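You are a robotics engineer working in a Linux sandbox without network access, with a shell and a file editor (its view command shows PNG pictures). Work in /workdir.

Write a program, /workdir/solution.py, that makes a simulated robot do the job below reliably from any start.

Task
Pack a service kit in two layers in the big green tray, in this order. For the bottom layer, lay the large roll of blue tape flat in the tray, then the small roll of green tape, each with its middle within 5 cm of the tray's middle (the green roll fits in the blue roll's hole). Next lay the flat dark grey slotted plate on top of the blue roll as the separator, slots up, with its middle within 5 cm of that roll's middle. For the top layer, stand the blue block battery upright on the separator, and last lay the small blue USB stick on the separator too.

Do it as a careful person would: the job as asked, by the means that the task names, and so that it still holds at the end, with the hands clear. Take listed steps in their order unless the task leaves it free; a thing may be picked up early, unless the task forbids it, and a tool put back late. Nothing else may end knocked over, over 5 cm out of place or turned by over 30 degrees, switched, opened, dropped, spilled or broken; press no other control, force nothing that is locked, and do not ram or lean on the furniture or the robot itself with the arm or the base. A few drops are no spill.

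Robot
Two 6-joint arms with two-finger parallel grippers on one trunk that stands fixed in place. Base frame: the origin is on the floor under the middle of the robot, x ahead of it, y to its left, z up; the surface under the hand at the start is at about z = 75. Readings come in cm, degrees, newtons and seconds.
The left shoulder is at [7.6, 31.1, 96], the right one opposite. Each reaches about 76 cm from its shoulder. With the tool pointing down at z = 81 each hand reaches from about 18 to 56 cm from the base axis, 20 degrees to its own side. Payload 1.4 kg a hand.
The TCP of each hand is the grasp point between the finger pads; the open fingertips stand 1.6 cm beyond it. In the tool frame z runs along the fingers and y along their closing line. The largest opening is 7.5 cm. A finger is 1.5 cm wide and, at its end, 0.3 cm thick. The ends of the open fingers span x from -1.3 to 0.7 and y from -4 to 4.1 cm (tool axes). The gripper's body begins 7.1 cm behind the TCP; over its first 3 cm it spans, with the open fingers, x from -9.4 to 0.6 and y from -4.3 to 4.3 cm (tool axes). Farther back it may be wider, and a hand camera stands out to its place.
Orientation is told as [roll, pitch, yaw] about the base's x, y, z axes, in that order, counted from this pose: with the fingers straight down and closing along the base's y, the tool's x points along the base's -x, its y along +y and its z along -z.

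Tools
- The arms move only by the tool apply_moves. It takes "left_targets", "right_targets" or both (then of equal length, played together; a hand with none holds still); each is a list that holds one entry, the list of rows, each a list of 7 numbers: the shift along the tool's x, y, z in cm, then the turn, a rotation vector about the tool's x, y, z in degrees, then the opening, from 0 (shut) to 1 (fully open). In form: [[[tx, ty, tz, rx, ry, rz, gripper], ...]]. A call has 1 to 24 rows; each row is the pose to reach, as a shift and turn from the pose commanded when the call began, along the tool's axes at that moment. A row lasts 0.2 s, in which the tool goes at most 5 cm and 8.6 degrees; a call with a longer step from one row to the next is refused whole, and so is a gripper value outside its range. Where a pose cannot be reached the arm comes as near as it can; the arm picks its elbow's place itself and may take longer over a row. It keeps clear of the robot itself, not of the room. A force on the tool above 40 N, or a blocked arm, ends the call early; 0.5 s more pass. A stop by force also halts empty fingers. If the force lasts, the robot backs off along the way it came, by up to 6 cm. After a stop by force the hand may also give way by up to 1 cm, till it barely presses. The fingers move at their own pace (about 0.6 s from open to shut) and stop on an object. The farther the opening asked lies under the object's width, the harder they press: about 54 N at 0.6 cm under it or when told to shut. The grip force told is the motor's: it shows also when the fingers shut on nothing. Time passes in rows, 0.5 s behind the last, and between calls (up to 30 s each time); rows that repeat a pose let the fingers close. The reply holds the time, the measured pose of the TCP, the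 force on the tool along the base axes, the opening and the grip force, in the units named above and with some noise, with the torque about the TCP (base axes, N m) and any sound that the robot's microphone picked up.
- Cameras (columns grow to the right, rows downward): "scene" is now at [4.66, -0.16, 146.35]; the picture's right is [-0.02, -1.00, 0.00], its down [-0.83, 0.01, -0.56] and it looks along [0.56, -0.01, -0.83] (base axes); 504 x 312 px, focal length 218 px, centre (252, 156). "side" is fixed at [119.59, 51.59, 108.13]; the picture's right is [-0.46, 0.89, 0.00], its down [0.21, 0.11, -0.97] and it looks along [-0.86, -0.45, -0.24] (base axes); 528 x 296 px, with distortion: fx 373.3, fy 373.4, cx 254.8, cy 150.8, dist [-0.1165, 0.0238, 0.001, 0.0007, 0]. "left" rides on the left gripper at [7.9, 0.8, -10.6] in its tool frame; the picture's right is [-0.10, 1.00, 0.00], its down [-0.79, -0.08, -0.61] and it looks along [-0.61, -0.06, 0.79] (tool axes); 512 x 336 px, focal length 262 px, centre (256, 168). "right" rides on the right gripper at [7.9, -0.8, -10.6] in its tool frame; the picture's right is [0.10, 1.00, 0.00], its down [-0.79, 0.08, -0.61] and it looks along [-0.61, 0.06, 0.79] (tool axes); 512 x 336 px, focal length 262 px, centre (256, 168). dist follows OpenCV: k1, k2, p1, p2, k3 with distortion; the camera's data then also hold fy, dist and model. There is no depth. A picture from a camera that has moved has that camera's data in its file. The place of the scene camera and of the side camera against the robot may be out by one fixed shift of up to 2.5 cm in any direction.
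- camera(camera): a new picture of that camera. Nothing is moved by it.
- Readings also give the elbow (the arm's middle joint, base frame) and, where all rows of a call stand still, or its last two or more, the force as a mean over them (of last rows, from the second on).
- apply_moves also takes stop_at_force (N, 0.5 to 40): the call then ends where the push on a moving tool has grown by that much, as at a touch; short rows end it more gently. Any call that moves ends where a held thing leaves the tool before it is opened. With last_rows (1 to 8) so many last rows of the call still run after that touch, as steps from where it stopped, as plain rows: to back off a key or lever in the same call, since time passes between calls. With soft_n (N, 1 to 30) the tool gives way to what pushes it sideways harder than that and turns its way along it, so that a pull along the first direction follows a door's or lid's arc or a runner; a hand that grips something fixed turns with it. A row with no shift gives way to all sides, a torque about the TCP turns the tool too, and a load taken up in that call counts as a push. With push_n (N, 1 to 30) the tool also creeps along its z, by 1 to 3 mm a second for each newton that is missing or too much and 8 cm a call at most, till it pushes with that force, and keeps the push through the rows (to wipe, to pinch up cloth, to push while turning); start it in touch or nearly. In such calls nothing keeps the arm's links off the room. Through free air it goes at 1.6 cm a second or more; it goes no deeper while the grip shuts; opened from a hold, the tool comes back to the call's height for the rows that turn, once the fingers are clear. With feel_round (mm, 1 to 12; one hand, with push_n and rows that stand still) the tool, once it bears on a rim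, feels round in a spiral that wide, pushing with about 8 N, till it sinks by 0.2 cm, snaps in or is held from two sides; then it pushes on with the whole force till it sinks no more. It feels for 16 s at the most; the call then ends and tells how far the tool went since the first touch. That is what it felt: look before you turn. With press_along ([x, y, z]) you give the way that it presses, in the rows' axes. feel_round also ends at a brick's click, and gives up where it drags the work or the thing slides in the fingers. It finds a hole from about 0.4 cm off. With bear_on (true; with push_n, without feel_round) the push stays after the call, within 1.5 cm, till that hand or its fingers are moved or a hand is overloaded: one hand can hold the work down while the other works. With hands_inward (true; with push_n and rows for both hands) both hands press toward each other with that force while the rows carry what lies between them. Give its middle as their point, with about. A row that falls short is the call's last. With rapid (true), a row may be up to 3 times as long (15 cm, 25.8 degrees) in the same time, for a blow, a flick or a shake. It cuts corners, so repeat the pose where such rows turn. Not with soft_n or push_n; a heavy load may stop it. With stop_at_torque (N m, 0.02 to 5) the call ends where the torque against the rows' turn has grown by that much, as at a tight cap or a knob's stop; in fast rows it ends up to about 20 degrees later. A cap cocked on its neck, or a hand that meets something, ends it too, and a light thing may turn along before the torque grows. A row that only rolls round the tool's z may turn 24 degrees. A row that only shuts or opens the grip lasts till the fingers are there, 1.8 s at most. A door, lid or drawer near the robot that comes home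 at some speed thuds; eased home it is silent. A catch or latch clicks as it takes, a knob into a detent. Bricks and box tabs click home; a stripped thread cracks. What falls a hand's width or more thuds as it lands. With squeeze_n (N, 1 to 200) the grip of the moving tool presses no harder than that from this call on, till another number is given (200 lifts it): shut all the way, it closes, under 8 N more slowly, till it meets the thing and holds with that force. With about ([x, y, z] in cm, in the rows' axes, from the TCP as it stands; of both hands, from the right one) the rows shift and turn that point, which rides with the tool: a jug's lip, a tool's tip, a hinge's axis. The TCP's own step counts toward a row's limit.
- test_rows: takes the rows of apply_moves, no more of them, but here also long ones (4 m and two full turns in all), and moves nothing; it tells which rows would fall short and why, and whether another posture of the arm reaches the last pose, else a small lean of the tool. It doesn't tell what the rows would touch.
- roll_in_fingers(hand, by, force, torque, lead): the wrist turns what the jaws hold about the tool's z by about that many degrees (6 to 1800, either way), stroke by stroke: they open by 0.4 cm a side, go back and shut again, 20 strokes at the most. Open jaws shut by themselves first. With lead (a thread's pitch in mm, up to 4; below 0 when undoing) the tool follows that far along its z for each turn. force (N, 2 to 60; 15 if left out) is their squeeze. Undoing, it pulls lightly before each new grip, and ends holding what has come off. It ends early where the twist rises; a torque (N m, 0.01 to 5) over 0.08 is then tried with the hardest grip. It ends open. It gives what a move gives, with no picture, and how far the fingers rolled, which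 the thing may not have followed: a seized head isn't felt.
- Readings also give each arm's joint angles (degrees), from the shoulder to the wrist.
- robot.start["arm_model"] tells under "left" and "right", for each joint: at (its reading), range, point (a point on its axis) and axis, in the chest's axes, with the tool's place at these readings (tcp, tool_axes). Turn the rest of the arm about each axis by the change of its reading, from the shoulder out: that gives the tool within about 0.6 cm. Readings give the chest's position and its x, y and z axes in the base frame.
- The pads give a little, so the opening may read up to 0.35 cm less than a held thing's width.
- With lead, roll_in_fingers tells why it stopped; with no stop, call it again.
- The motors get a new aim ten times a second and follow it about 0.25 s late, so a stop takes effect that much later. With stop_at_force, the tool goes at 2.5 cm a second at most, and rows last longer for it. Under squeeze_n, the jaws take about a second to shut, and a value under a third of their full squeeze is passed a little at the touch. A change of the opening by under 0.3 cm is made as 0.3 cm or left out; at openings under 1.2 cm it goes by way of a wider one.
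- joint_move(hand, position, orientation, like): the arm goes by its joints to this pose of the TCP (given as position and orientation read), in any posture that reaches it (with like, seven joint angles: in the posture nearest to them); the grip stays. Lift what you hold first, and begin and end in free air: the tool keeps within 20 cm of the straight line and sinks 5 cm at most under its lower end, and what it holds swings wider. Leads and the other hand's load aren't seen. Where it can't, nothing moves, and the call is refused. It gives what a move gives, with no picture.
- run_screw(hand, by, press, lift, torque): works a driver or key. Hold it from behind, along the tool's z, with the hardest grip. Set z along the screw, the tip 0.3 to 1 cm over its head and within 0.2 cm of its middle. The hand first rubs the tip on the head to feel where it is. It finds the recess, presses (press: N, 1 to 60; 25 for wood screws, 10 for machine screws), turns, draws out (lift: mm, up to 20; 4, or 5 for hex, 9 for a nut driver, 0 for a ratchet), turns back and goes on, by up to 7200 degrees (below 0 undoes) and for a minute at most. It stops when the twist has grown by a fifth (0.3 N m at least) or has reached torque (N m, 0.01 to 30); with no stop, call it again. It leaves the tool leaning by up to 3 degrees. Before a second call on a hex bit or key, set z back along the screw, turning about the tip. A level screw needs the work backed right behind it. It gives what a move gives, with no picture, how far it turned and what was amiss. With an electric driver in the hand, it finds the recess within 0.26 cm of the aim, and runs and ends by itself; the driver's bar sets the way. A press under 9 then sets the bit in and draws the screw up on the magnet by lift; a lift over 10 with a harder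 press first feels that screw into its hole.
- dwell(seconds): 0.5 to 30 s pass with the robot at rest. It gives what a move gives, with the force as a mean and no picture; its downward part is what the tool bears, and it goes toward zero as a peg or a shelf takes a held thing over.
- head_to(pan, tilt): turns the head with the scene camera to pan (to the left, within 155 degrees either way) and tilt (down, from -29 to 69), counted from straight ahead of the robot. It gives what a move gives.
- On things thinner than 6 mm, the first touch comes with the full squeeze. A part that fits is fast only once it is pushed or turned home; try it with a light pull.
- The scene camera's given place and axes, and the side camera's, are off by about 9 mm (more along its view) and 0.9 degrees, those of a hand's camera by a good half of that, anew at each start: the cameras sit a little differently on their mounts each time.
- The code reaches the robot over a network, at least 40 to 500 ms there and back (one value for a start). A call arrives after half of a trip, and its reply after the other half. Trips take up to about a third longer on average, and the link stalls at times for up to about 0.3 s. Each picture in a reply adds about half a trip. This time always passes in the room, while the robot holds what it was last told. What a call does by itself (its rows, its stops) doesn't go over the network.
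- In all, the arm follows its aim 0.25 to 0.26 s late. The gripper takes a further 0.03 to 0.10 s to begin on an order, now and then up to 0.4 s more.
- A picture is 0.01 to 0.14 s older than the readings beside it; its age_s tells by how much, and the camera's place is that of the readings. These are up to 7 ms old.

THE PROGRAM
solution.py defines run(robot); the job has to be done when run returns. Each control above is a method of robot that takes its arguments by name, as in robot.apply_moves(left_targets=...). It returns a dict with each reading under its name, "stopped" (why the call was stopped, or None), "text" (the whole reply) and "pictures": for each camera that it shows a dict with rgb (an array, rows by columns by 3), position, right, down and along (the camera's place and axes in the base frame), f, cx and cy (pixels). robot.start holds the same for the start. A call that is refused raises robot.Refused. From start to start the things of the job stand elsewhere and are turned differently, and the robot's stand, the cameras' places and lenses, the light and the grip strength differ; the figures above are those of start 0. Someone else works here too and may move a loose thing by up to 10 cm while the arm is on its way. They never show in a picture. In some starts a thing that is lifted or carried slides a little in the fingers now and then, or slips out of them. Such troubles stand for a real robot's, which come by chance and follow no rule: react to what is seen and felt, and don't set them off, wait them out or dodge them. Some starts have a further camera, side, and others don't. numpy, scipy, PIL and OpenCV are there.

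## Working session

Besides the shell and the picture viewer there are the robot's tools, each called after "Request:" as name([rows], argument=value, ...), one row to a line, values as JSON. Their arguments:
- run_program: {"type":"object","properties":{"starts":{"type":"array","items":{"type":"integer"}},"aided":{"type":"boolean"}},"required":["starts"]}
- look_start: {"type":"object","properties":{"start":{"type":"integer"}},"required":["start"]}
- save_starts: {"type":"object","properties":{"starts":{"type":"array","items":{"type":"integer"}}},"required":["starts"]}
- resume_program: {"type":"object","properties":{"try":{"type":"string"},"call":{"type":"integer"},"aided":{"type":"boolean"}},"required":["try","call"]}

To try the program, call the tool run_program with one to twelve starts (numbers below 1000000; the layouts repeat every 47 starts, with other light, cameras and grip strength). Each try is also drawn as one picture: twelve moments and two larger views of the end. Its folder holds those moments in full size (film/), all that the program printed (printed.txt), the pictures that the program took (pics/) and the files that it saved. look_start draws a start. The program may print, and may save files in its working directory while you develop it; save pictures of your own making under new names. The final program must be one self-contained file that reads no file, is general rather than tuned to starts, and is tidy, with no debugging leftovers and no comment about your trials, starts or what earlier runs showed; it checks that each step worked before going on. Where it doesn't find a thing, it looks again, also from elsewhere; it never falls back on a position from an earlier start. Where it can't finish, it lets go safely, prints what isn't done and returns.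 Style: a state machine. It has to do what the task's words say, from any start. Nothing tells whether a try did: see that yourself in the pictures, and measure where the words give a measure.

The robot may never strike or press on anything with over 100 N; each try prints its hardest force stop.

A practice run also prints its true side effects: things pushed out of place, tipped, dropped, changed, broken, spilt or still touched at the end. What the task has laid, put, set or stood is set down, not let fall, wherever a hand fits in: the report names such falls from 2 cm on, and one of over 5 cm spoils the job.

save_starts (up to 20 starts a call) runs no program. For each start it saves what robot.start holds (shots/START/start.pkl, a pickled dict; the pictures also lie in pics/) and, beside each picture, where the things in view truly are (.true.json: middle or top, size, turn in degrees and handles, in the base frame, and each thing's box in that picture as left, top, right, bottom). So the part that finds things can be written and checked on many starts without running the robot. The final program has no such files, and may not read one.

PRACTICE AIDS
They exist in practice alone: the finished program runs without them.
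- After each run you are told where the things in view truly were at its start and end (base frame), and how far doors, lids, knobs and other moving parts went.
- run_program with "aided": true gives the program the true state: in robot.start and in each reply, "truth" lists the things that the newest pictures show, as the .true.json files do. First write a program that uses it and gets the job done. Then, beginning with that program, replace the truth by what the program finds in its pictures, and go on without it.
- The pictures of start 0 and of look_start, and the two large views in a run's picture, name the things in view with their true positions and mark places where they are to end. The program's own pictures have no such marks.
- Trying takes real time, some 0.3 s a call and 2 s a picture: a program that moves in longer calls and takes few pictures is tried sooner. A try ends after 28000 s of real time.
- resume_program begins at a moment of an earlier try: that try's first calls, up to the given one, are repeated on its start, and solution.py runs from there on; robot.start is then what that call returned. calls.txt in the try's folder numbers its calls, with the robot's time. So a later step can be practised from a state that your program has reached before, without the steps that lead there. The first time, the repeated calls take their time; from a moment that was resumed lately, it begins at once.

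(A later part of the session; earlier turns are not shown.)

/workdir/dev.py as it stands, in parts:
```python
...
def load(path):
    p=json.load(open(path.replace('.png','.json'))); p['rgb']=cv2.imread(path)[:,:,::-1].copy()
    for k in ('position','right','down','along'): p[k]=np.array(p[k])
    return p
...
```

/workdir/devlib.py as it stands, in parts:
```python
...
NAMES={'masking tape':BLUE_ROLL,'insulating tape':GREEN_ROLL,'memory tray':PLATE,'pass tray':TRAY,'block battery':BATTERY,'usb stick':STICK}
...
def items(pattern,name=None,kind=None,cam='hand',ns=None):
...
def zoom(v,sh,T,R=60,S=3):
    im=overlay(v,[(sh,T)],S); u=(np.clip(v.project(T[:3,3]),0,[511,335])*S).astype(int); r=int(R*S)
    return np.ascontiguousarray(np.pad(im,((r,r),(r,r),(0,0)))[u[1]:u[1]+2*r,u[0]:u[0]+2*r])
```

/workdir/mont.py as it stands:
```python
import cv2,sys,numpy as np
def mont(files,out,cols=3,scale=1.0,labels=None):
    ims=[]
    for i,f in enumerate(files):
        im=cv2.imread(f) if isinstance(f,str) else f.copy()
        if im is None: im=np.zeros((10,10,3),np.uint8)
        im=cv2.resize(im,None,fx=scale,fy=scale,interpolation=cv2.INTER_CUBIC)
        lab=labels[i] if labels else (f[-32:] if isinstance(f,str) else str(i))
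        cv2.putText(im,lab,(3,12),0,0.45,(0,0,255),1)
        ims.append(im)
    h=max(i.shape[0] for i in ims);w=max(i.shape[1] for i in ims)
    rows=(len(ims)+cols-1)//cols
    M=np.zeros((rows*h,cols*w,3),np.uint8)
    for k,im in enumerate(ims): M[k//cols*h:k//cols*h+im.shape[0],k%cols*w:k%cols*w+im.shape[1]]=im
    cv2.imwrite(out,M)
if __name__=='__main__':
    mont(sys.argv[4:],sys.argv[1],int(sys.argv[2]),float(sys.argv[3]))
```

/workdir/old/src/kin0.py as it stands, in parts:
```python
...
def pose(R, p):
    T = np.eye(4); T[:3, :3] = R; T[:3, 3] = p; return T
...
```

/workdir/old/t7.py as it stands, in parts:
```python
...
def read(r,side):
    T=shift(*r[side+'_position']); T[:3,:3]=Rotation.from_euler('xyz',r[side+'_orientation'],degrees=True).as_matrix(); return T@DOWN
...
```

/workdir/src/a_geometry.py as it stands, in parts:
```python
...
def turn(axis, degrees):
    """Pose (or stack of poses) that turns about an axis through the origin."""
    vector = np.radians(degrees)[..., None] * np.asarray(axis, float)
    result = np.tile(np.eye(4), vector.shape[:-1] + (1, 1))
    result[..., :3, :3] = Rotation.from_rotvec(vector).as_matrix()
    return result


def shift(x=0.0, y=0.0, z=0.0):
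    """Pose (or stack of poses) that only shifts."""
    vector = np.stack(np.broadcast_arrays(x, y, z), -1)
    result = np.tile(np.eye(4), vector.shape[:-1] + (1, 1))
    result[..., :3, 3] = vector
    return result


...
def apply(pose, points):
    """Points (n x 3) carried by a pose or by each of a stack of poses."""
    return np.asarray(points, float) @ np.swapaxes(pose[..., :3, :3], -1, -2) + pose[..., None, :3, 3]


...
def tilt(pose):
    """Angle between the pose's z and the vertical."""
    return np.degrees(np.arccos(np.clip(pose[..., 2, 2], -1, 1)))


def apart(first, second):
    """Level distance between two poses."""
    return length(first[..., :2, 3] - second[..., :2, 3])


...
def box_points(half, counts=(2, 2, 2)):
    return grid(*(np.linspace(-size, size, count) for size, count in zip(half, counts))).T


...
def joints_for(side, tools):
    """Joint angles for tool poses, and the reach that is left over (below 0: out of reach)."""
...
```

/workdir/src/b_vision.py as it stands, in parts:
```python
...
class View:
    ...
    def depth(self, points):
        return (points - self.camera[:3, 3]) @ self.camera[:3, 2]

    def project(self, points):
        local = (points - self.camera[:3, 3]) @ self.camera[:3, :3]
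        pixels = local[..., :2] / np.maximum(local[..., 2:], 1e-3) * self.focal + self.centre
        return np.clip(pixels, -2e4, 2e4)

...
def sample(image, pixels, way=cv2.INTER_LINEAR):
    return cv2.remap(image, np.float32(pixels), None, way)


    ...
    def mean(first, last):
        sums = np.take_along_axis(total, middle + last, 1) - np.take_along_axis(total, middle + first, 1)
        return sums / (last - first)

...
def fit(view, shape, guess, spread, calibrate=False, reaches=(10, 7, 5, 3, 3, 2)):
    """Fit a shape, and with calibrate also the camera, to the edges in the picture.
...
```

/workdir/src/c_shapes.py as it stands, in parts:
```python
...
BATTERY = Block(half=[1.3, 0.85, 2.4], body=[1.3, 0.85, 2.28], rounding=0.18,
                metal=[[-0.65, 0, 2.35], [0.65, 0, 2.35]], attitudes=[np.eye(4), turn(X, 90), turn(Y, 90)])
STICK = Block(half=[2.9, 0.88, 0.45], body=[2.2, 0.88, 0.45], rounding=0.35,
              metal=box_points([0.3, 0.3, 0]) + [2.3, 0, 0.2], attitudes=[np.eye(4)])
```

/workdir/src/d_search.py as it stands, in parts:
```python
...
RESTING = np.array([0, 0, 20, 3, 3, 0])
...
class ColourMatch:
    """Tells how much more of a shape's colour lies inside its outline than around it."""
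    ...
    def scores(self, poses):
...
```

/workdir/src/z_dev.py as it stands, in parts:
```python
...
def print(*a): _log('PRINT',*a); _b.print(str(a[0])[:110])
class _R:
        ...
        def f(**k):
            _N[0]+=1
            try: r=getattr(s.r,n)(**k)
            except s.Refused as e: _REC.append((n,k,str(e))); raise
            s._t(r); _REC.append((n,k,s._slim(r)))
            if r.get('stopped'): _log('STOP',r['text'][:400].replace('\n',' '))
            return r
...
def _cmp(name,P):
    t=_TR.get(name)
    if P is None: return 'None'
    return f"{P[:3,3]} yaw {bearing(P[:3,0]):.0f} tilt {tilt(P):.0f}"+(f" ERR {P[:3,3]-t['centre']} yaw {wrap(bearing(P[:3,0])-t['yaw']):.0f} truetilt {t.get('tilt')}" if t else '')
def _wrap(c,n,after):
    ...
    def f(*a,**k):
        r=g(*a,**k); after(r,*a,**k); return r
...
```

View /workdir/v/a.png

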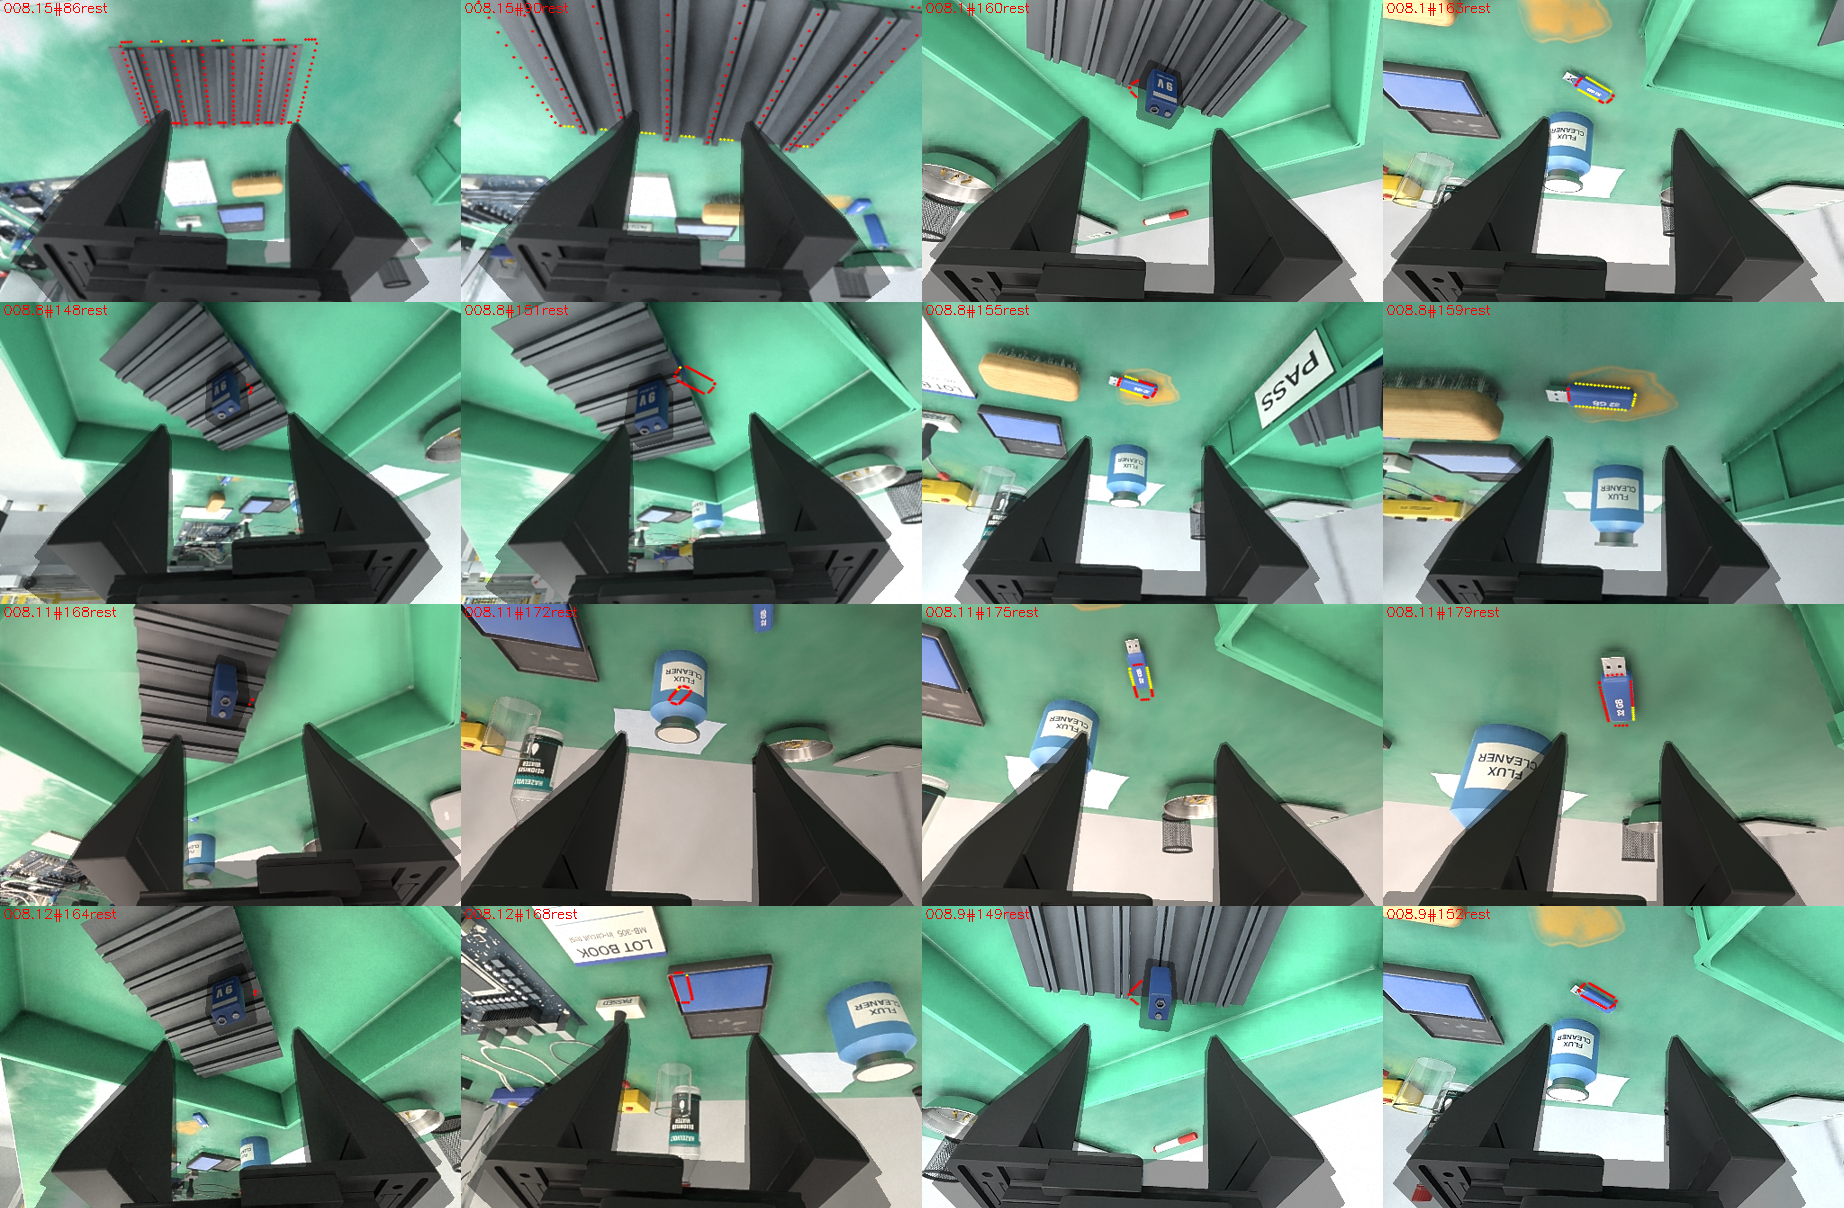

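```bash
cd /workdir && cat > t10.py <<'E'
exec(open('devlib.py').read())
plug=box_points([.5,.45,0],(5,5,1))+[2.25,0,.22]
around=np.vstack([box_points([.5,1.25,0],(3,2,1))+[2.5,0,0],box_points([0,.8,0],(1,3,1))+[3.6,0,0]])
def plugscore(v,P):
    poses=P@shift(*STICK.middle)@turn(Z,np.array([0,180]))@shift(*-STICK.middle)
    a=sample(v.rgb,v.project(apply(poses,plug))); b=sample(v.rgb,v.project(apply(poses,around)))
    return poses,abs(a.min(-1)-np.median(b.min(-1),1)[:,None]).mean(1),abs(a-np.median(b,1)[:,None]).mean((1,2))
ims=[];labs=[]
for e in items('008_*','USB stick','rest'):
    v=e['view']; cm=ColourMatch(v,STICK); F=[fit(v,STICK,g,RESTING) for g in e['guesses']]
    F=[f for f in F if f.seen>.3]
    if not F: continue
    sc=[cm.scores(f.pose[None])[0] for f in F]; k=np.argmax([f.support+s/2 for f,s in zip(F,sc)]); f=F[k]
    if f.support<.5: continue
    poses,p1,p2=plugscore(v,f.pose); d=apart(poses,e['true']); o=np.argsort(d)
    print(e['tag'],'TRUE ' if d.min()<1.2 else 'false',f'{f.support:.2f} {f.seen:.2f} col {sc[k]:.2f}',p1[o].round(),p2[o].round(),f'depth {v.depth(f.pose[:3,3]):.0f}')
    ims.append(zoom(v,STICK,f.pose,50,2)); labs.append(e['tag'])
mont(ims[:54],'v/a.png',9,1,labs)
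E
python3 t10.py
```

```text
008.0#157 TRUE  1.00 0.98 col 0.85 [116.   5.] [121.   6.] depth 22
008.0#160 TRUE  0.95 1.00 col 0.92 [95.  4.] [56.  4.] depth 28
008.0#164 TRUE  0.93 1.00 col 0.94 [111.   5.] [70.  5.] depth 15
008.0#196 TRUE  1.00 1.00 col 0.87 [93. 13.] [100.  52.] depth 28
008.1#163 TRUE  1.00 1.00 col 0.89 [82.  4.] [61.  6.] depth 28
008.1#167 TRUE  0.79 1.00 col 0.77 [ 2. 58.] [ 5. 50.] depth 14
008.1#233 false 0.64 1.00 col 0.00 [100.  16.] [115.  17.] depth 73
008.1#237 false 0.93 0.71 col 0.67 [ 3. 21.] [ 5. 24.] depth 34
008.1#244 false 0.76 0.90 col 0.58 [36. 27.] [36. 19.] depth 64
008.1#248 false 0.67 1.00 col 0.71 [32. 49.] [30. 33.] depth 43
008.1#258 TRUE  0.88 1.00 col 0.94 [95.  4.] [79.  5.] depth 24
008.1#261 TRUE  0.95 1.00 col 0.89 [92.  4.] [74.  6.] depth 26
008.1#265 TRUE  0.71 1.00 col 0.70 [ 2. 67.] [ 3. 62.] depth 14
008.1#284 TRUE  0.98 1.00 col 0.89 [89.  4.] [70.  5.] depth 27
008.1#288 TRUE  0.71 1.00 col 0.72 [ 3. 62.] [ 4. 55.] depth 14
008.10#149 false 0.50 1.00 col 0.72 [36. 54.] [45. 73.] depth 33
008.10#152 false 0.76 1.00 col 0.62 [32. 22.] [30. 22.] depth 32
008.10#155 TRUE  1.00 1.00 col 0.85 [123.   7.] [75.  7.] depth 23
008.10#158 TRUE  1.00 1.00 col 0.89 [108.   4.] [63.  4.] depth 28
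008.10#163 TRUE  0.95 1.00 col 0.93 [102.   4.] [61.  6.] depth 16
008.10#188 TRUE  1.00 1.00 col 0.93 [100.   5.] [100.   5.] depth 23
008.11#172 false 0.68 0.90 col 0.52 [14.  1.] [20.  1.] depth 24
008.11#175 TRUE  0.90 1.00 col 0.89 [84.  5.] [75.  5.] depth 25
008.11#179 TRUE  0.83 1.00 col 0.78 [67.  6.] [62.  6.] depth 16
008.11#187 TRUE  0.90 1.00 col 0.89 [75.  6.] [67.  5.] depth 26
008.11#191 TRUE  0.86 1.00 col 0.81 [65.  5.] [62.  5.] depth 16
008.11#199 TRUE  0.90 1.00 col 0.89 [79.  6.] [71.  5.] depth 26
008.11#203 TRUE  0.83 1.00 col 0.78 [65.  4.] [61.  4.] depth 16
008.11#211 TRUE  0.90 1.00 col 0.89 [86.  6.] [78.  6.] depth 26
008.11#215 TRUE  0.90 1.00 col 0.73 [69.  6.] [64.  7.] depth 15
008.11#250 TRUE  1.00 1.00 col 0.85 [74. 14.] [80. 14.] depth 25
008.12#168 false 0.50 1.00 col 0.67 [12. 58.] [22. 91.] depth 27
008.12#171 false 0.62 1.00 col 0.51 [31. 16.] [28. 18.] depth 28
008.12#174 false 0.50 1.00 col 0.64 [15. 30.] [24. 64.] depth 28
008.12#177 false 0.50 1.00 col 0.70 [14. 77.] [ 22. 108.] depth 31
008.12#191 false 0.50 1.00 col 0.66 [11. 50.] [21. 81.] depth 27
008.12#194 false 0.62 1.00 col 0.47 [34. 18.] [33. 19.] depth 28
008.12#197 false 0.50 1.00 col 0.65 [14. 25.] [20. 56.] depth 28
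008.12#200 false 0.50 1.00 col 0.71 [12. 65.] [22. 94.] depth 31
008.12#214 false 0.50 1.00 col 0.65 [10. 18.] [18. 49.] depth 28
008.12#217 false 0.50 1.00 col 0.66 [12. 53.] [23. 84.] depth 27
008.12#220 false 0.62 1.00 col 0.50 [32. 25.] [32. 22.] depth 29
008.12#223 false 0.50 1.00 col 0.68 [14. 55.] [20. 83.] depth 30
008.12#237 false 0.50 1.00 col 0.66 [ 3. 16.] [41. 18.] depth 27
008.12#240 false 0.50 1.00 col 0.67 [13. 56.] [24. 88.] depth 27
008.12#243 false 0.50 1.00 col 0.65 [12. 21.] [19. 48.] depth 28
008.12#246 false 0.50 1.00 col 0.70 [15. 57.] [21. 82.] depth 28
008.13#147 TRUE  1.00 1.00 col 0.94 [29. 85.] [29. 60.] depth 29
008.13#151 TRUE  0.90 1.00 col 0.98 [99. 43.] [84. 42.] depth 17
008.13#176 TRUE  1.00 1.00 col 0.87 [64. 12.] [77. 19.] depth 23
008.7#170 TRUE  1.00 1.00 col 0.94 [106.   8.] [86. 11.] depth 27
008.7#174 TRUE  0.90 1.00 col 0.91 [82.  3.] [62.  4.] depth 17
008.7#198 TRUE  1.00 0.90 col 0.83 [62. 24.] [67. 24.] depth 23
008.8#155 TRUE  1.00 1.00 col 0.89 [108.  16.] [86. 12.] depth 28
008.8#159 TRUE  1.00 1.00 col 0.94 [108.  18.] [96. 13.] depth 16
008.8#204 TRUE  1.00 1.00 col 0.97 [178.  18.] [168.  15.] depth 18
008.8#209 TRUE  0.86 1.00 col 0.95 [60. 15.] [62. 13.] depth 12
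008.8#216 TRUE  1.00 1.00 col 0.94 [94.  8.] [84. 14.] depth 20
008.8#221 TRUE  1.00 0.95 col 0.91 [81.  7.] [68. 12.] depth 13
008.8#228 TRUE  1.00 1.00 col 0.92 [130.   7.] [109.  14.] depth 20
008.8#233 TRUE  0.95 1.00 col 0.97 [51.  6.] [49. 23.] depth 12
008.9#152 TRUE  1.00 1.00 col 0.89 [78.  5.] [58.  5.] depth 29
008.9#156 TRUE  0.93 1.00 col 0.92 [49.  5.] [41.  6.] depth 16
008.9#163 TRUE  1.00 1.00 col 0.89 [80.  8.] [60.  9.] depth 28
008.9#167 TRUE  0.95 1.00 col 0.92 [53.  4.] [46.  7.] depth 16
008.9#198 TRUE  1.00 1.00 col 0.85 [87.  9.] [90. 14.] depth 24
```

View /workdir/v/a.png

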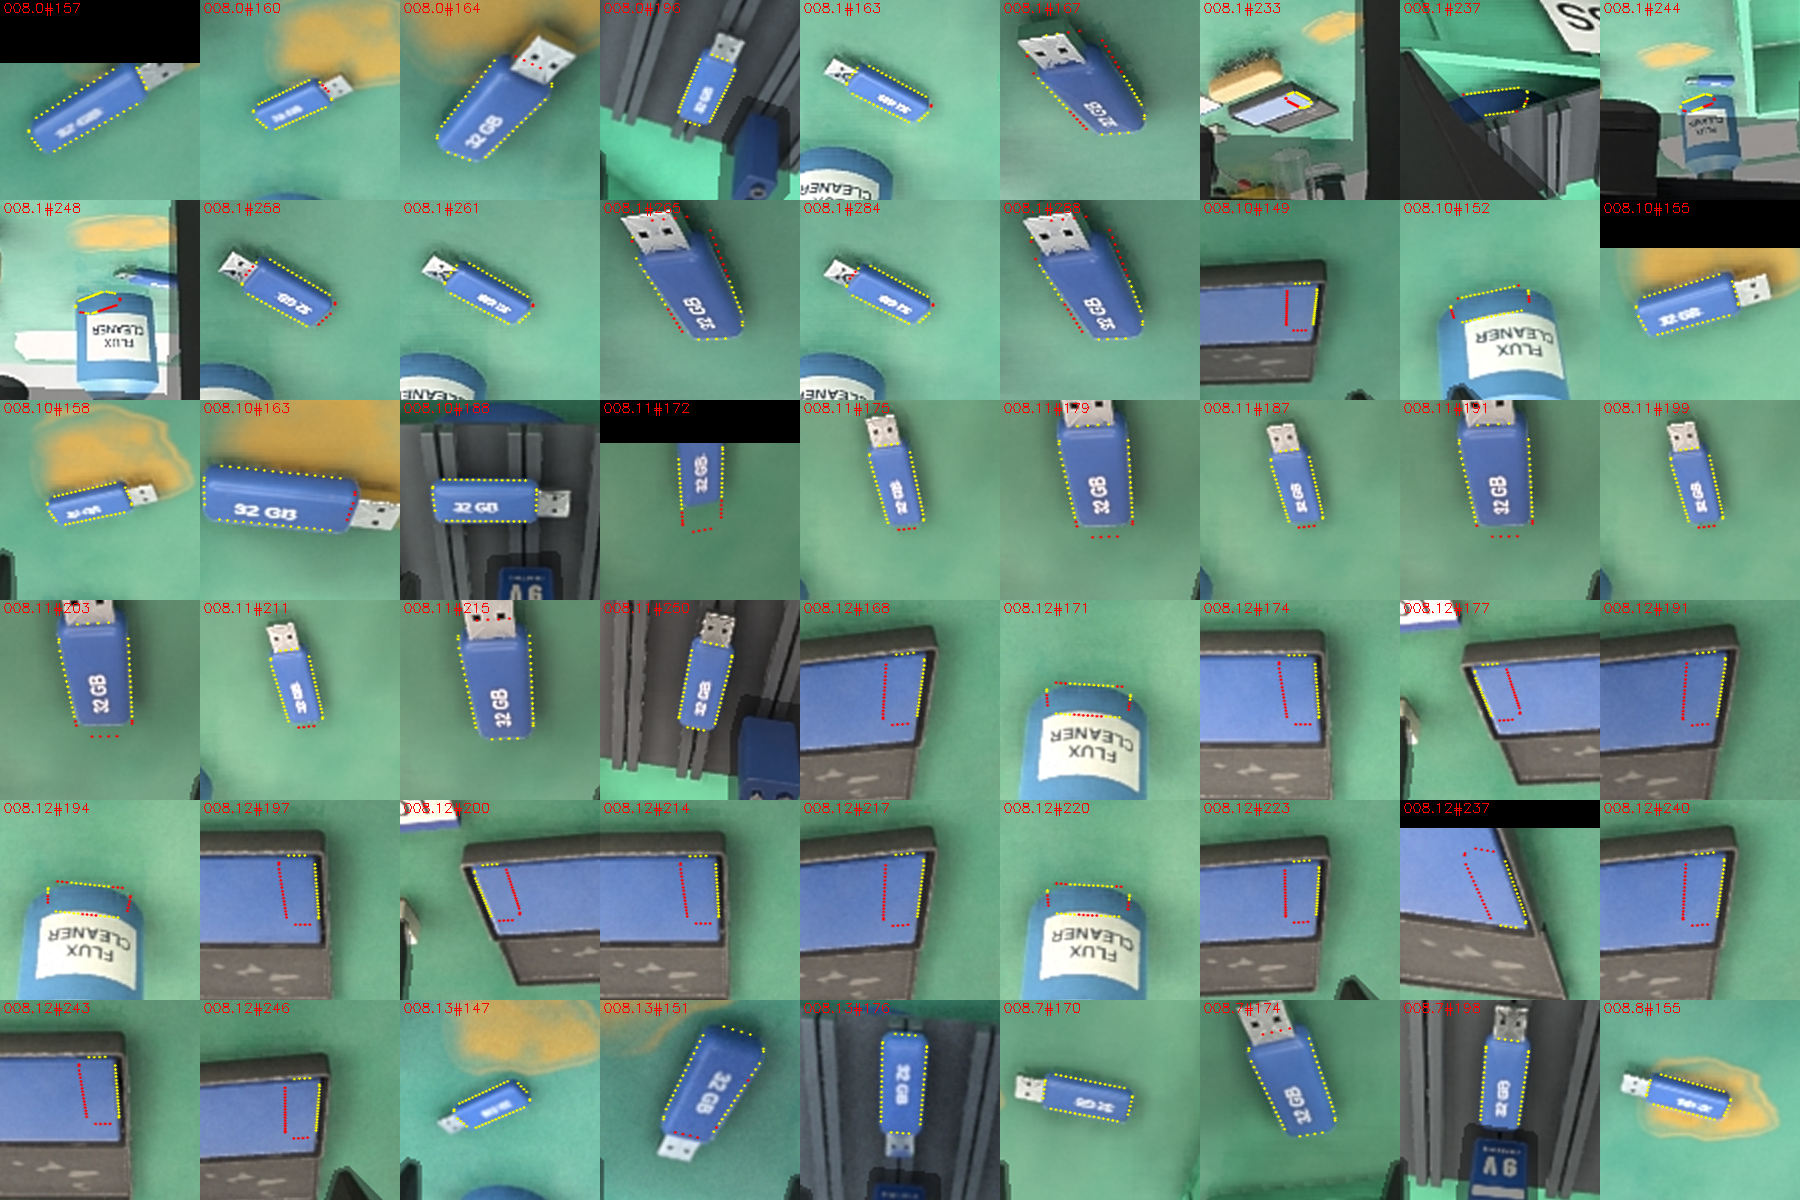

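```bash
cd /workdir && cat > t11.py <<'E'
exec(open('devlib.py').read())
import collections
c=collections.Counter()
for s in range(36):
    for n,z in {t['name']:tuple(t['size']) for f in glob.glob(f'shots/{s}/pics/000_*.true.json') for t in json.load(open(f))['things'] if t['name'] in NAMES}.items(): c[n,z]+=1
print(c)
for nm,sh in (('USB stick',STICK),('battery',BATTERY)):
  for e in items('008_*',nm,'rest'):
    v=e['view']; G=[g for g in e['guesses'] if apart(g,e['true'])<2.2 and tilt(g)<5]
    if not G: continue
    F=[fit(v,sh,g,np.array([0,0,20,3,3,1.5])) for g in G]; f=max(F,key=lambda f:f.support)
    if f.support<.8: continue
    P=f.pose@shift(*sh.middle); T=e['true']@shift(*sh.middle)
    print(e['tag'],nm[:3],f'{f.support:.2f} depth {v.depth(f.pose[:3,3]):.0f}',(P-T)[:3,3],joints_for('right',e['tool'])[0].round())
E
python3 t11.py; grep -h "^\[.*cal" runs/008_start*/log.txt | awk 'NR%2==0'
```

```text
Counter({('masking tape', (11.2, 11.2, 2.5)): 36, ('insulating tape', (6.2, 6.2, 1.9)): 36, ('memory tray', (12.0, 22.5, 1.0)): 36, ('block battery', (2.6, 1.8, 4.8)): 36, ('usb stick', (5.8, 1.8, 0.9)): 36, ('pass tray', (40.0, 30.0, 7.0)): 36})
008.0#157 USB 1.00 depth 22 [-0.33  0.03 -0.24] [-2. 50. 54. 46. 90.  1.]
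008.0#160 USB 0.95 depth 29 [-0.11  0.3  -0.19] [ 9. 39. 76. 41. 90.  1.]
008.0#164 USB 0.93 depth 15 [-0.44  0.39  0.  ] [ 10.  68.  42.  42. 103.  25.]
008.0#196 USB 1.00 depth 27 [-0.03  0.22  0.11] [48. 44. 57. 59. 91.  1.]
008.1#163 USB 1.00 depth 29 [ 0.19 -0.38 -0.57] [ 4. 50. 55. 51. 90.  0.]
008.1#167 USB 0.95 depth 15 [ 0.1  -0.62 -0.49] [ -3.  77.  30.  41.  65. -34.]
008.1#258 USB 1.00 depth 25 [ 0.16 -0.2  -0.67] [-1. 62. 32. 59. 90. -0.]
008.1#261 USB 1.00 depth 27 [ 0.22 -0.05 -0.66] [ 3. 63. 32. 63. 91. -0.]
008.1#265 USB 0.93 depth 15 [ 0.15 -0.66 -0.57] [ -3.  74.  34.  38.  65. -35.]
008.1#284 USB 1.00 depth 28 [ 0.22 -0.14 -0.63] [ 1. 60. 37. 61. 91. -0.]
008.1#288 USB 0.93 depth 15 [ 0.21 -0.6  -0.6 ] [ -3.  75.  32.  40.  65. -36.]
008.10#155 USB 1.00 depth 22 [-0.08  0.11  0.54] [ 5. 38. 76. 31. 91.  1.]
008.10#158 USB 1.00 depth 27 [-0.05  0.15  0.45] [ 6. 37. 80. 39. 91.  1.]
008.10#163 USB 1.00 depth 15 [-0.19 -0.1   0.47] [  3.  61.  54.  36.  77. -24.]
008.10#188 USB 1.00 depth 22 [-0.46  0.12  0.91] [40. 40. 67. 62. 90.  1.]
008.11#175 USB 1.00 depth 26 [ 0.49 -0.07 -0.7 ] [12. 52. 49. 58. 90.  1.]
008.11#179 USB 0.90 depth 16 [ 0.37  0.12 -0.29] [11. 61. 55. 36. 88. -3.]
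008.11#187 USB 1.00 depth 27 [ 0.54 -0.19 -0.7 ] [12. 48. 57. 55. 90.  1.]
008.11#191 USB 0.90 depth 16 [ 0.36  0.11 -0.28] [11. 61. 54. 36. 88. -3.]
008.11#199 USB 1.00 depth 27 [ 0.53 -0.09 -0.72] [12. 48. 56. 56. 90.  1.]
008.11#203 USB 0.90 depth 16 [ 0.37  0.11 -0.28] [11. 61. 54. 36. 88. -3.]
008.11#211 USB 1.00 depth 27 [ 0.59 -0.17 -0.76] [12. 48. 57. 55. 90.  1.]
008.11#215 USB 0.90 depth 16 [ 0.38  0.11 -0.29] [11. 61. 55. 36. 89. -3.]
008.11#250 USB 1.00 depth 24 [ 0.39 -0.03  0.21] [45. 45. 55. 70. 91.  1.]
008.13#147 USB 1.00 depth 29 [-0.2  -0.72  0.39] [ 0. 29. 91. 36. 91.  2.]
008.13#151 USB 1.00 depth 15 [-0.01 -0.28  0.58] [ -1.  64.  48.  48. 105.  36.]
008.13#176 USB 1.00 depth 22 [ 0.17 -0.05  0.82] [39. 39. 68. 62. 90.  1.]
008.7#170 USB 1.00 depth 26 [-0.06 -0.17  0.48] [11. 57. 39. 73. 90.  1.]
008.7#174 USB 0.90 depth 17 [ 0.03 -0.4   0.34] [  4.  67.  42.  59.  68. -62.]
008.7#198 USB 1.00 depth 23 [-0.28  0.27  0.85] [41. 46. 56. 67. 90.  1.]
008.8#155 USB 1.00 depth 28 [-0.15  0.04  0.17] [ 9. 43. 66. 46. 90.  1.]
008.8#159 USB 1.00 depth 16 [-0.23  0.02  0.24] [10. 68. 42. 40. 97. 13.]
008.8#204 USB 1.00 depth 18 [-0.1  -0.02  0.13] [ 8. 73. 36. 50. 90.  1.]
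008.8#209 USB 1.00 depth 12 [-0.21  0.09 -0.15] [ 9. 83. 21. 46. 97. 11.]
008.8#216 USB 1.00 depth 20 [-0.26  0.1   0.22] [10. 66. 44. 49. 90.  1.]
008.8#221 USB 1.00 depth 13 [-0.11 -0.23 -0.13] [10. 79. 28. 44. 90.  0.]
008.8#228 USB 1.00 depth 20 [-0.26  0.07  0.2 ] [ 8. 66. 44. 50. 90.  1.]
008.8#233 USB 1.00 depth 13 [-0.13 -0.24 -0.12] [ 8. 80. 25. 45. 89. -1.]
008.9#152 USB 1.00 depth 29 [ 0.03 -0.34  0.15] [ 3. 54. 49. 53. 90.  1.]
008.9#156 USB 0.93 depth 15 [-0.34 -0.29  0.2 ] [ -1.  71.  42.  27.  75. -18.]
008.9#163 USB 1.00 depth 28 [-0.   -0.06  0.12] [ 3. 57. 42. 56. 90.  1.]
008.9#167 USB 0.93 depth 15 [-0.32 -0.29  0.21] [ -1.  71.  42.  27.  74. -18.]
008.9#198 USB 1.00 depth 24 [0.09 0.18 0.02] [36. 52. 45. 72. 90.  1.]
008.0#111 bat 1.00 depth 22 [-0.2   0.08 -0.01] [ 4. 41. 71. 58. 90.  1.]
008.0#115 bat 0.98 depth 14 [-0.75  0.41  0.23] [  9.  31. 102.  16. 113.  34.]
008.0#147 bat 1.00 depth 27 [-0.32 -0.04  0.16] [50. 43. 57. 55. 91.  1.]
008.1#119 bat 0.98 depth 22 [ 0.2  -0.22 -1.  ] [-11.  44.  59.  46.  90.   1.]
008.1#122 bat 1.00 depth 24 [ 0.13 -0.09 -0.56] [-5. 63. 29. 73. 90.  1.]
008.1#126 bat 1.00 depth 16 [ 0.01 -0.16 -0.59] [ -3.  65.  38.  54. 107.  35.]
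008.1#155 bat 1.00 depth 24 [ 0.38  0.07 -0.47] [36. 49. 47. 69. 91.  1.]
008.10#109 bat 0.97 depth 22 [0.04 0.13 0.11] [ 7. 48. 60. 62. 90.  2.]
008.10#113 bat 1.00 depth 17 [-0.07 -0.09  0.21] [  5.  48.  69.  46.  84. -22.]
008.10#141 bat 1.00 depth 22 [-0.31  0.18  0.66] [42. 45. 56. 64. 90.  1.]
008.11#139 bat 1.00 depth 23 [-0.13 -0.1  -0.11] [13. 44. 64. 63. 90.  1.]
008.11#143 bat 1.00 depth 16 [-0.18 -0.28 -0.24] [ 10.  50.  65.  56.  73. -62.]
008.11#163 bat 1.00 depth 23 [0.1  0.02 0.17] [48. 45. 53. 68. 90.  1.]
008.12#133 bat 0.98 depth 21 [-0.08  0.11  0.09] [26. 37. 79. 54. 90.  1.]
008.12#137 bat 0.98 depth 16 [ 0.17 -0.09 -0.  ] [ 22.  34.  94.  35.  69. -50.]
008.12#158 bat 1.00 depth 25 [0.13 0.28 0.04] [48. 47. 50. 63. 90.  1.]
008.13#108 bat 1.00 depth 23 [-0.08 -0.09  0.21] [ 5. 26. 95. 49. 90.  2.]
008.13#112 bat 1.00 depth 18 [-0.24 -0.17  0.2 ] [  2.  28. 101.  35.  80. -34.]
008.13#139 bat 1.00 depth 23 [ 0.2  -0.04  0.4 ] [39. 48. 50. 68. 90.  1.]
008.14#123 bat 1.00 depth 22 [-0.13 -0.25 -0.06] [ 11.  20. 102.  48.  90.   2.]
008.14#127 bat 1.00 depth 15 [-0.32 -0.05 -0.17] [  5.  19. 118.  18.  72. -35.]
008.16#118 bat 1.00 depth 17 [-0.36  0.1  -0.16] [ 13.  37.  88.  33.  82. -21.]
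008.16#150 bat 0.87 depth 21 [-0.9   0.32  0.5 ] [ 44.  69.  14.  94. 100.  75.]
008.7#126 bat 0.85 depth 22 [ 0.14  0.17 -0.11] [ 8. 55. 47. 68. 90.  1.]
008.7#130 bat 0.95 depth 17 [0.09 0.12 0.16] [ 9. 50. 66. 45. 96. 16.]
008.7#162 bat 1.00 depth 23 [-0.09  0.36  0.43] [40. 51. 44. 71. 90.  1.]
008.8#112 bat 1.00 depth 22 [-0.1   0.08  0.15] [20. 49. 57. 64. 90.  1.]
008.8#116 bat 1.00 depth 14 [ 0.13 -0.11 -0.03] [ 11.  44.  81.  41.  47. -71.]
008.9#115 bat 1.00 depth 23 [-0.01  0.01 -0.  ] [ 3. 37. 78. 55. 90.  1.]
008.9#119 bat 1.00 depth 18 [ 0.01 -0.1   0.03] [  3.  44.  75.  49. 100.  43.]
008.9#144 bat 1.00 depth 22 [-0.11  0.06  0.24] [40. 53. 41. 76. 90.  1.]
[198] cal [-0.    0.29  0.15  0.28 -1.   -1.71 -0.29]
[305] cal [-0.    0.26  0.53  1.94  1.69 -1.38 -0.65]
[189] cal [ 0.    0.01 -0.11 -2.   -1.12  1.17  0.13]
[251] cal [-0.    0.31  0.32 -1.79  0.96 -0.52 -0.32]
[252] cal [ 0.01  0.21  0.   -1.29  1.4   0.31 -0.22]
[177] cal [-0.01  0.08 -0.22 -1.2   2.75 -2.98  0.23]
[236] cal [-0.    0.08 -0.1  -1.82  0.5  -0.25 -0.1 ]
[270] cal [-0.01  0.02  0.03  0.38 -3.18 -0.07 -0.22]
[152] cal [-0.    0.11 -0.1  -4.02  0.64 -0.94 -0.22]
[199] cal [ 0.    0.05  0.04 -0.05  0.23  0.12  0.03]
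[247] cal [-0.    0.07 -0.08 -0.27  0.99 -1.23 -0.09]
[199] cal [-0.   -0.03  0.13 -0.6   0.65 -1.95 -0.06]
```

```bash
cd /workdir && for s in 0 1 7 8 9 10 11 12 13 14 15 16; do echo "== $s"; awk '/SET_DOWN/{n=$3} /heldfit/{h=$0; sub(/.*heldfit /,"",h); sub(/\] \[.*ERR/,"] ERR",h); w=1} /touch/&&w{t=$0; sub(/.* /,"",t); if(t=="]"){t=$(NF-1)}; print n,h,"touch",t; w=0}' runs/008_start$s/log.txt | sed 's/  */ /g;s/truetilt/tt/' ; done; grep -B6 -A8 "left the tool" runs/008_start11/log.txt | cut -c1-200
```

```text
== 0
blue 1.00 0.76 d [ 0.07 -0.36 -0.04 -0.14 -0.03 -0.03] ERR [-0.2 -0.15 -0.05] yaw 167 tt 1 touch 0.04]
green 0.77 0.65 d [-0.69 -0.06 -0. -0.06 0.07 -0.03] ERR [-0.02 -0.22 0.06] yaw 86 tt 1 touch -0.04]
slotted 0.94 0.80 d [-0.07 0.26 -0.08 -0.03 -0.03 -0. ] ERR [-0.5 0.49 0.48] yaw 1 tt 1 touch 0.44]
battery 0.97 0.63 d [-1.18 0.76 -1.25 0.36 0.2 -0.24] ERR [-0.17 0.31 0.13] yaw 0 tt 0 touch 0.01]
USB 1.00 0.19 d [-3.89 6.4 0.19 0.26 0.15 0.07] ERR [-0.47 0.17 0.38] yaw 1 tt 0 touch 0.58]
== 1
blue 1.00 0.68 d [-0.52 0.11 0. 0.13 0.04 -0.02] ERR [ 0.15 -0.48 0.2 ] yaw -93 tt 0 touch 0.18]
green 0.85 0.64 d [-0.41 0.21 0.01 0.02 0.04 -0.08] ERR [ 0.4 -0.62 0.25] yaw -28 tt 1 touch -0.07]
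slotted 0.96 0.74 d [ 0.05 -0.13 -0.34 -0.05 -0.04 -0.02] ERR [0.23 0.33 0.18] yaw 180 tt 1 touch 0.29]
battery 0.95 0.65 d [ 0.43 1.88 0.96 0.36 0.25 -0.57] ERR [ 0.52 0.14 -0.47] yaw -179 tt 2 touch 0.23]
== 7
blue 0.99 0.72 d [-0.24 -0.27 -0.02 -0.08 -0.1 -0.07] ERR [ 0.32 -0.67 0.19] yaw 136 tt 0 touch 0.15]
green 0.87 0.65 d [-0.52 1.08 -0.01 0.02 0.11 -0.06] ERR [ 0.18 -0.23 0.04] yaw 30 tt 1 touch -0.05]
slotted 0.97 0.82 d [ 0.11 -0.12 -0.06 0.06 0.04 0.01] ERR [-0.08 0.39 0.23] yaw 0 tt 1 touch 0.24]
battery 0.95 0.63 d [-0.97 0.37 0.1 -0.03 -0.04 0.03] ERR [0.08 0.47 0.19] yaw -180 tt 0 touch 0.
USB 0.00 0.00 d [0. 0. 0. 0. 0. 0.] ERR [0.37 0.67 0.11] yaw 0 tt 2 touch -0.05]
== 8
blue 1.00 0.67 d [-0.59 0.12 0.04 -0.01 0.14 -0.01] ERR [ 0.04 -0.23 0.12] yaw 179 tt 1 touch 0.04]
green 0.82 0.69 d [ 0.62 -0.43 0.02 -0.06 -0.06 -0.08] ERR [-0.01 -0.25 0.07] yaw -51 tt 1 touch -0.05]
slotted 0.87 0.86 d [-0.32 -0.09 -0.15 -0.09 -0.14 -0.02] ERR [-0.17 0.24 0.24] yaw 180 tt 2 touch 0.32]
battery 1.00 0.63 d [ 0.48 -0.72 -1.86 0.22 0.29 -0.11] ERR [0.18 0.43 0.01] yaw 178 tt 0 touch -0.02]
== 9
blue 1.00 0.75 d [ 0.07 -0.51 0.01 -0.05 -0.1 -0.07] ERR [ 0.01 -0.16 -0.05] yaw 85 tt 0 touch -0.06]
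green 0.89 0.67 d [ 0.26 -0.99 0.03 -0.09 -0.04 -0.03] ERR [ 0.04 -0.18 0.05] yaw -140 tt 1 touch -0.05]
slotted 0.97 0.79 d [-0.28 0.24 0.1 -0.03 -0.03 -0.05] ERR [-0.14 0.32 0.16] yaw 179 tt 0 touch 0.14]
battery 1.00 0.61 d [ 2.9 -3.03 -0.45 -0.25 -0.26 -0.48] ERR [-0.41 -0.04 0.35] yaw -1 tt 1 touch 0.4
USB 1.00 0.19 d [-4.45 4.96 -0.02 0.19 0.16 0.2 ] ERR [0.31 0.54 0.22] yaw -1 tt 2 touch 0.39]
== 10
blue 1.00 0.75 d [ 0.29 -0.13 -0.03 -0.1 -0.03 0.03] ERR [ 0.25 -0.32 0.02] yaw -48 tt 1 touch 0.13]
green 0.82 0.62 d [-0.65 0.41 0.01 -0.02 0.15 -0.05] ERR [ 0.22 -0.23 0.04] yaw 71 tt 0 touch -0.04]
slotted 0.96 0.82 d [-0.41 0.48 -0.17 -0.09 -0.11 -0.02] ERR [-0.34 0.36 0.32] yaw -179 tt 1 touch 0.38]
battery 1.00 0.60 d [-1.81 0.22 0.97 -0.03 -0.07 -0.02] ERR [-0.18 0.37 0.3 ] yaw -180 tt 0 touch -0.04]
USB 1.00 0.31 d [ 1.49 -2.6 -0.57 -0.04 -0.03 0.12] ERR [-0.02 0.54 0.2 ] yaw 1 tt 1 touch -0.02]
== 11
blue 1.00 0.72 d [-0.74 0.16 -0.03 0.05 0.07 0.03] ERR [ 0.07 -0.32 0.02] yaw -166 tt 1 touch -0.03]
green 0.83 0.67 d [-1.12 1.55 -0.03 -0.02 0.11 -0.34] ERR [ 0.1 -0.22 -0.09] yaw -178 tt 1 touch -0.04]
slotted 0.96 0.76 d [-0.2 0.1 0.54 -0.1 -0.09 0.01] ERR [-0.39 0.45 0.6 ] yaw -1 tt 1 touch 0.52]
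battery 0.97 0.65 d [ 1.29 -0.38 -0.23 0.11 0.02 -0.23] ERR [-0.3 0.15 0.28] yaw -2 tt 1 touch 0.21]
USB 1.00 0.19 d [-4.36 4.25 0.72 0.13 0.1 -0. ] ERR [-0.22 0.11 0.35] yaw 0 tt 1 touch 0.5
== 12
blue 1.00 0.77 d [ 2.39 4.15 -0.13 -0.34 0.09 -0.8 ] ERR [ 0.29 -0.51 -0.07] yaw -114 tt 5 touch -0.03]
green 0.84 0.65 d [-1.85 0.96 -0.02 -0.06 0.12 -0.03] ERR [ 0.09 -0.24 -0.09] yaw -84 tt 1 touch -0.01]
slotted 0.94 0.80 d [ 0.03 0.02 -0.17 -0.03 -0.04 0. ] ERR [-0.07 0.33 0.28] yaw 0 tt 1 touch 0.35]
battery 1.00 0.65 d [ 0.26 0.78 -1.58 0.08 0.12 -0.17] ERR [0.07 0.27 0.04] yaw 180 tt 1 touch -0.02]
== 13
blue 1.00 0.70 d [-0.18 -0.05 -0.02 0.05 0.06 -0.03] ERR [-0.12 -0.42 0.18] yaw -73 tt 1 touch 0.21]
green 0.90 0.73 d [ 1.25 -1.11 0.06 -0.13 -0.05 0.02] ERR [-0.07 -0.38 0.04] yaw -17 tt 2 touch 0.04]
slotted 0.97 0.84 d [-0.31 0.28 -0.01 -0.17 -0.11 0.01] ERR [0.05 0.24 0.12] yaw -4 tt 1 touch 0.21]
battery 0.94 0.55 d [-1.04 0.96 1.56 0.16 0.13 0.06] ERR [0.29 0.31 0.23] yaw 177 tt 1 touch 0.04]
USB 1.00 0.43 d [ 0.08 1.59 -0.81 -0.57 -0.4 0.24] ERR [0.18 0.28 0.11] yaw -2 tt 1 touch 0.08]
== 14
blue 1.00 0.71 d [-3.07 -3.7 -0.09 0.16 0.05 -0.06] ERR [-0.13 -0.32 0.21] yaw 0 tt 4 touch 0.29]
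green 0.87 0.65 d [-0.82 0.8 0.02 -0.01 0.11 0.05] ERR [-0.12 -0.23 0.28] yaw -34 tt 0 touch 0.05]
slotted 0.93 0.77 d [-0.2 -0.02 0.14 -0.05 -0.02 -0.02] ERR [-0.19 0.3 0.26] yaw -2 tt 1 touch 0.25]
battery 0.66 0.71 d [-0.94 1.68 0.79 0.32 0.09 -1.01] ERR [-0.2 0.34 1.11] yaw 177 tt 6 touch 0.99]
battery 0.93 0.66 d [-10.35 -8.84 3.22 0.04 -0.3 0.45] ERR [ 0.1 -0.69 0.35] yaw 2 tt 178 touch -0.13]
== 15
blue 1.00 0.68 d [-0.51 0.04 -0.01 0.02 0.07 -0.05] ERR [-0.27 -0.09 -0.11] yaw 117 tt 1 touch -0.08]
green 0.80 0.69 d [ 1.25 -0.86 0.05 -0.11 -0.04 0.03] ERR [-0.09 -0.19 0.02] yaw 47 tt 2 touch -0.01]
== 16
blue 0.97 0.71 d [-0.27 0.56 -0.05 0.04 0.07 -0.13] ERR [-0.15 -0.1 0.01] yaw 69 tt 1 touch -0.01]
green 0.83 0.66 d [ 0.61 -0.81 0.05 -0.11 -0. -0.02] ERR [-0.03 -0.2 0.1 ] yaw -13 tt 1 touch -0.03]
slotted 0.94 0.79 d [-0.11 -0.41 0.24 -0.11 -0.19 -0.02] ERR [-0.5 0.23 0.41] yaw -4 tt 1 touch 0.37]
battery 1.00 0.58 d [ 1.04 -0.72 0.48 0.02 0.02 -0.24] ERR [-0.5 0.11 0.08] yaw 175 tt 2 touch 0.15]
[87]   settle [-0.03  0.03 -0.04]
[88]   settle [-0.05 -0.01 -0.01]
[93]   touch [ 0.16 -0.12 -0.33 -0.01 -0.05  0.01]
[94]   grip 0.00 4.80
[94] CARRY slotted plate
[95] STOP time: 149.9 left_position: [26.01, 43.18, 100.23] left_orientation: [-0.2, -4.8, 25.3] left_wrist_force: [2.1, 0.2, 0.3] left_moment: [0.02, -0.05, 0.01] left_grip_width: 7.49 left_gripper_f
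[95] PRINT slotted plate, carry: the right arm stopped: stopped in row 6 (right hand): the held thing left the tool; the commanded pose is now the measured one
[95] RECOVER slotted plate
[96]   grip 1.60 1.60
[96] SURVEY slotted plate
[99]   measure head green tray True 1.00/1.0 1.00/1.0 1.00/1.0 [41.48  5.94 78.5 ] yaw 84 tilt 0 ERR [-0.02  0.14  0.  ] yaw 180 truetilt 0
[99]   measure head slotted plate True 0.97/1.0 0.96/1.0 0.96/1.0 [ 30.5  -29.69  75.5 ] yaw 129 tilt 0 ERR [-0.5   0.21 -0.  ] yaw -1 truetilt 0
[99] INSPECT slotted plate
[101]   grip 7.50 7.45
[103]   measure hand slotted plate True 0.99/0.9 0.99/0.9 0.73/0.9 [ 30.97 -30.22  75.5 ] yaw 128 tilt 0 ERR [-0.03 -0.32  0.  ] yaw -2 truetilt 0
```

```bash
cd /workdir && python3 - <<'E'
exec(open('devlib.py').read())
ims=[];labs=[]
for e in list(items('008_start14','battery',None))+list(items('008_start16','battery',None))+list(items('008_start12','battery',None)):
    v=e['view']; ims.append(zoom(v,BATTERY,shift(*e['true'][:3,3])@shift(z=0),60,2.5) if 0 else None)
    u=np.clip(v.project(e['true'][:3,3]),0,[511,335]).astype(int); im=np.pad(v.rgb.astype(np.uint8)[:,:,::-1],((60,60),(60,60),(0,0)))[u[1]:u[1]+120,u[0]:u[0]+120]
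    ims[-1]=cv2.resize(im,None,fx=2.4,fy=2.4,interpolation=cv2.INTER_CUBIC); labs.append(e['tag'])
mont(ims[:24],'v/a.png',6,1,labs)
E
```

```text
(no output)
```

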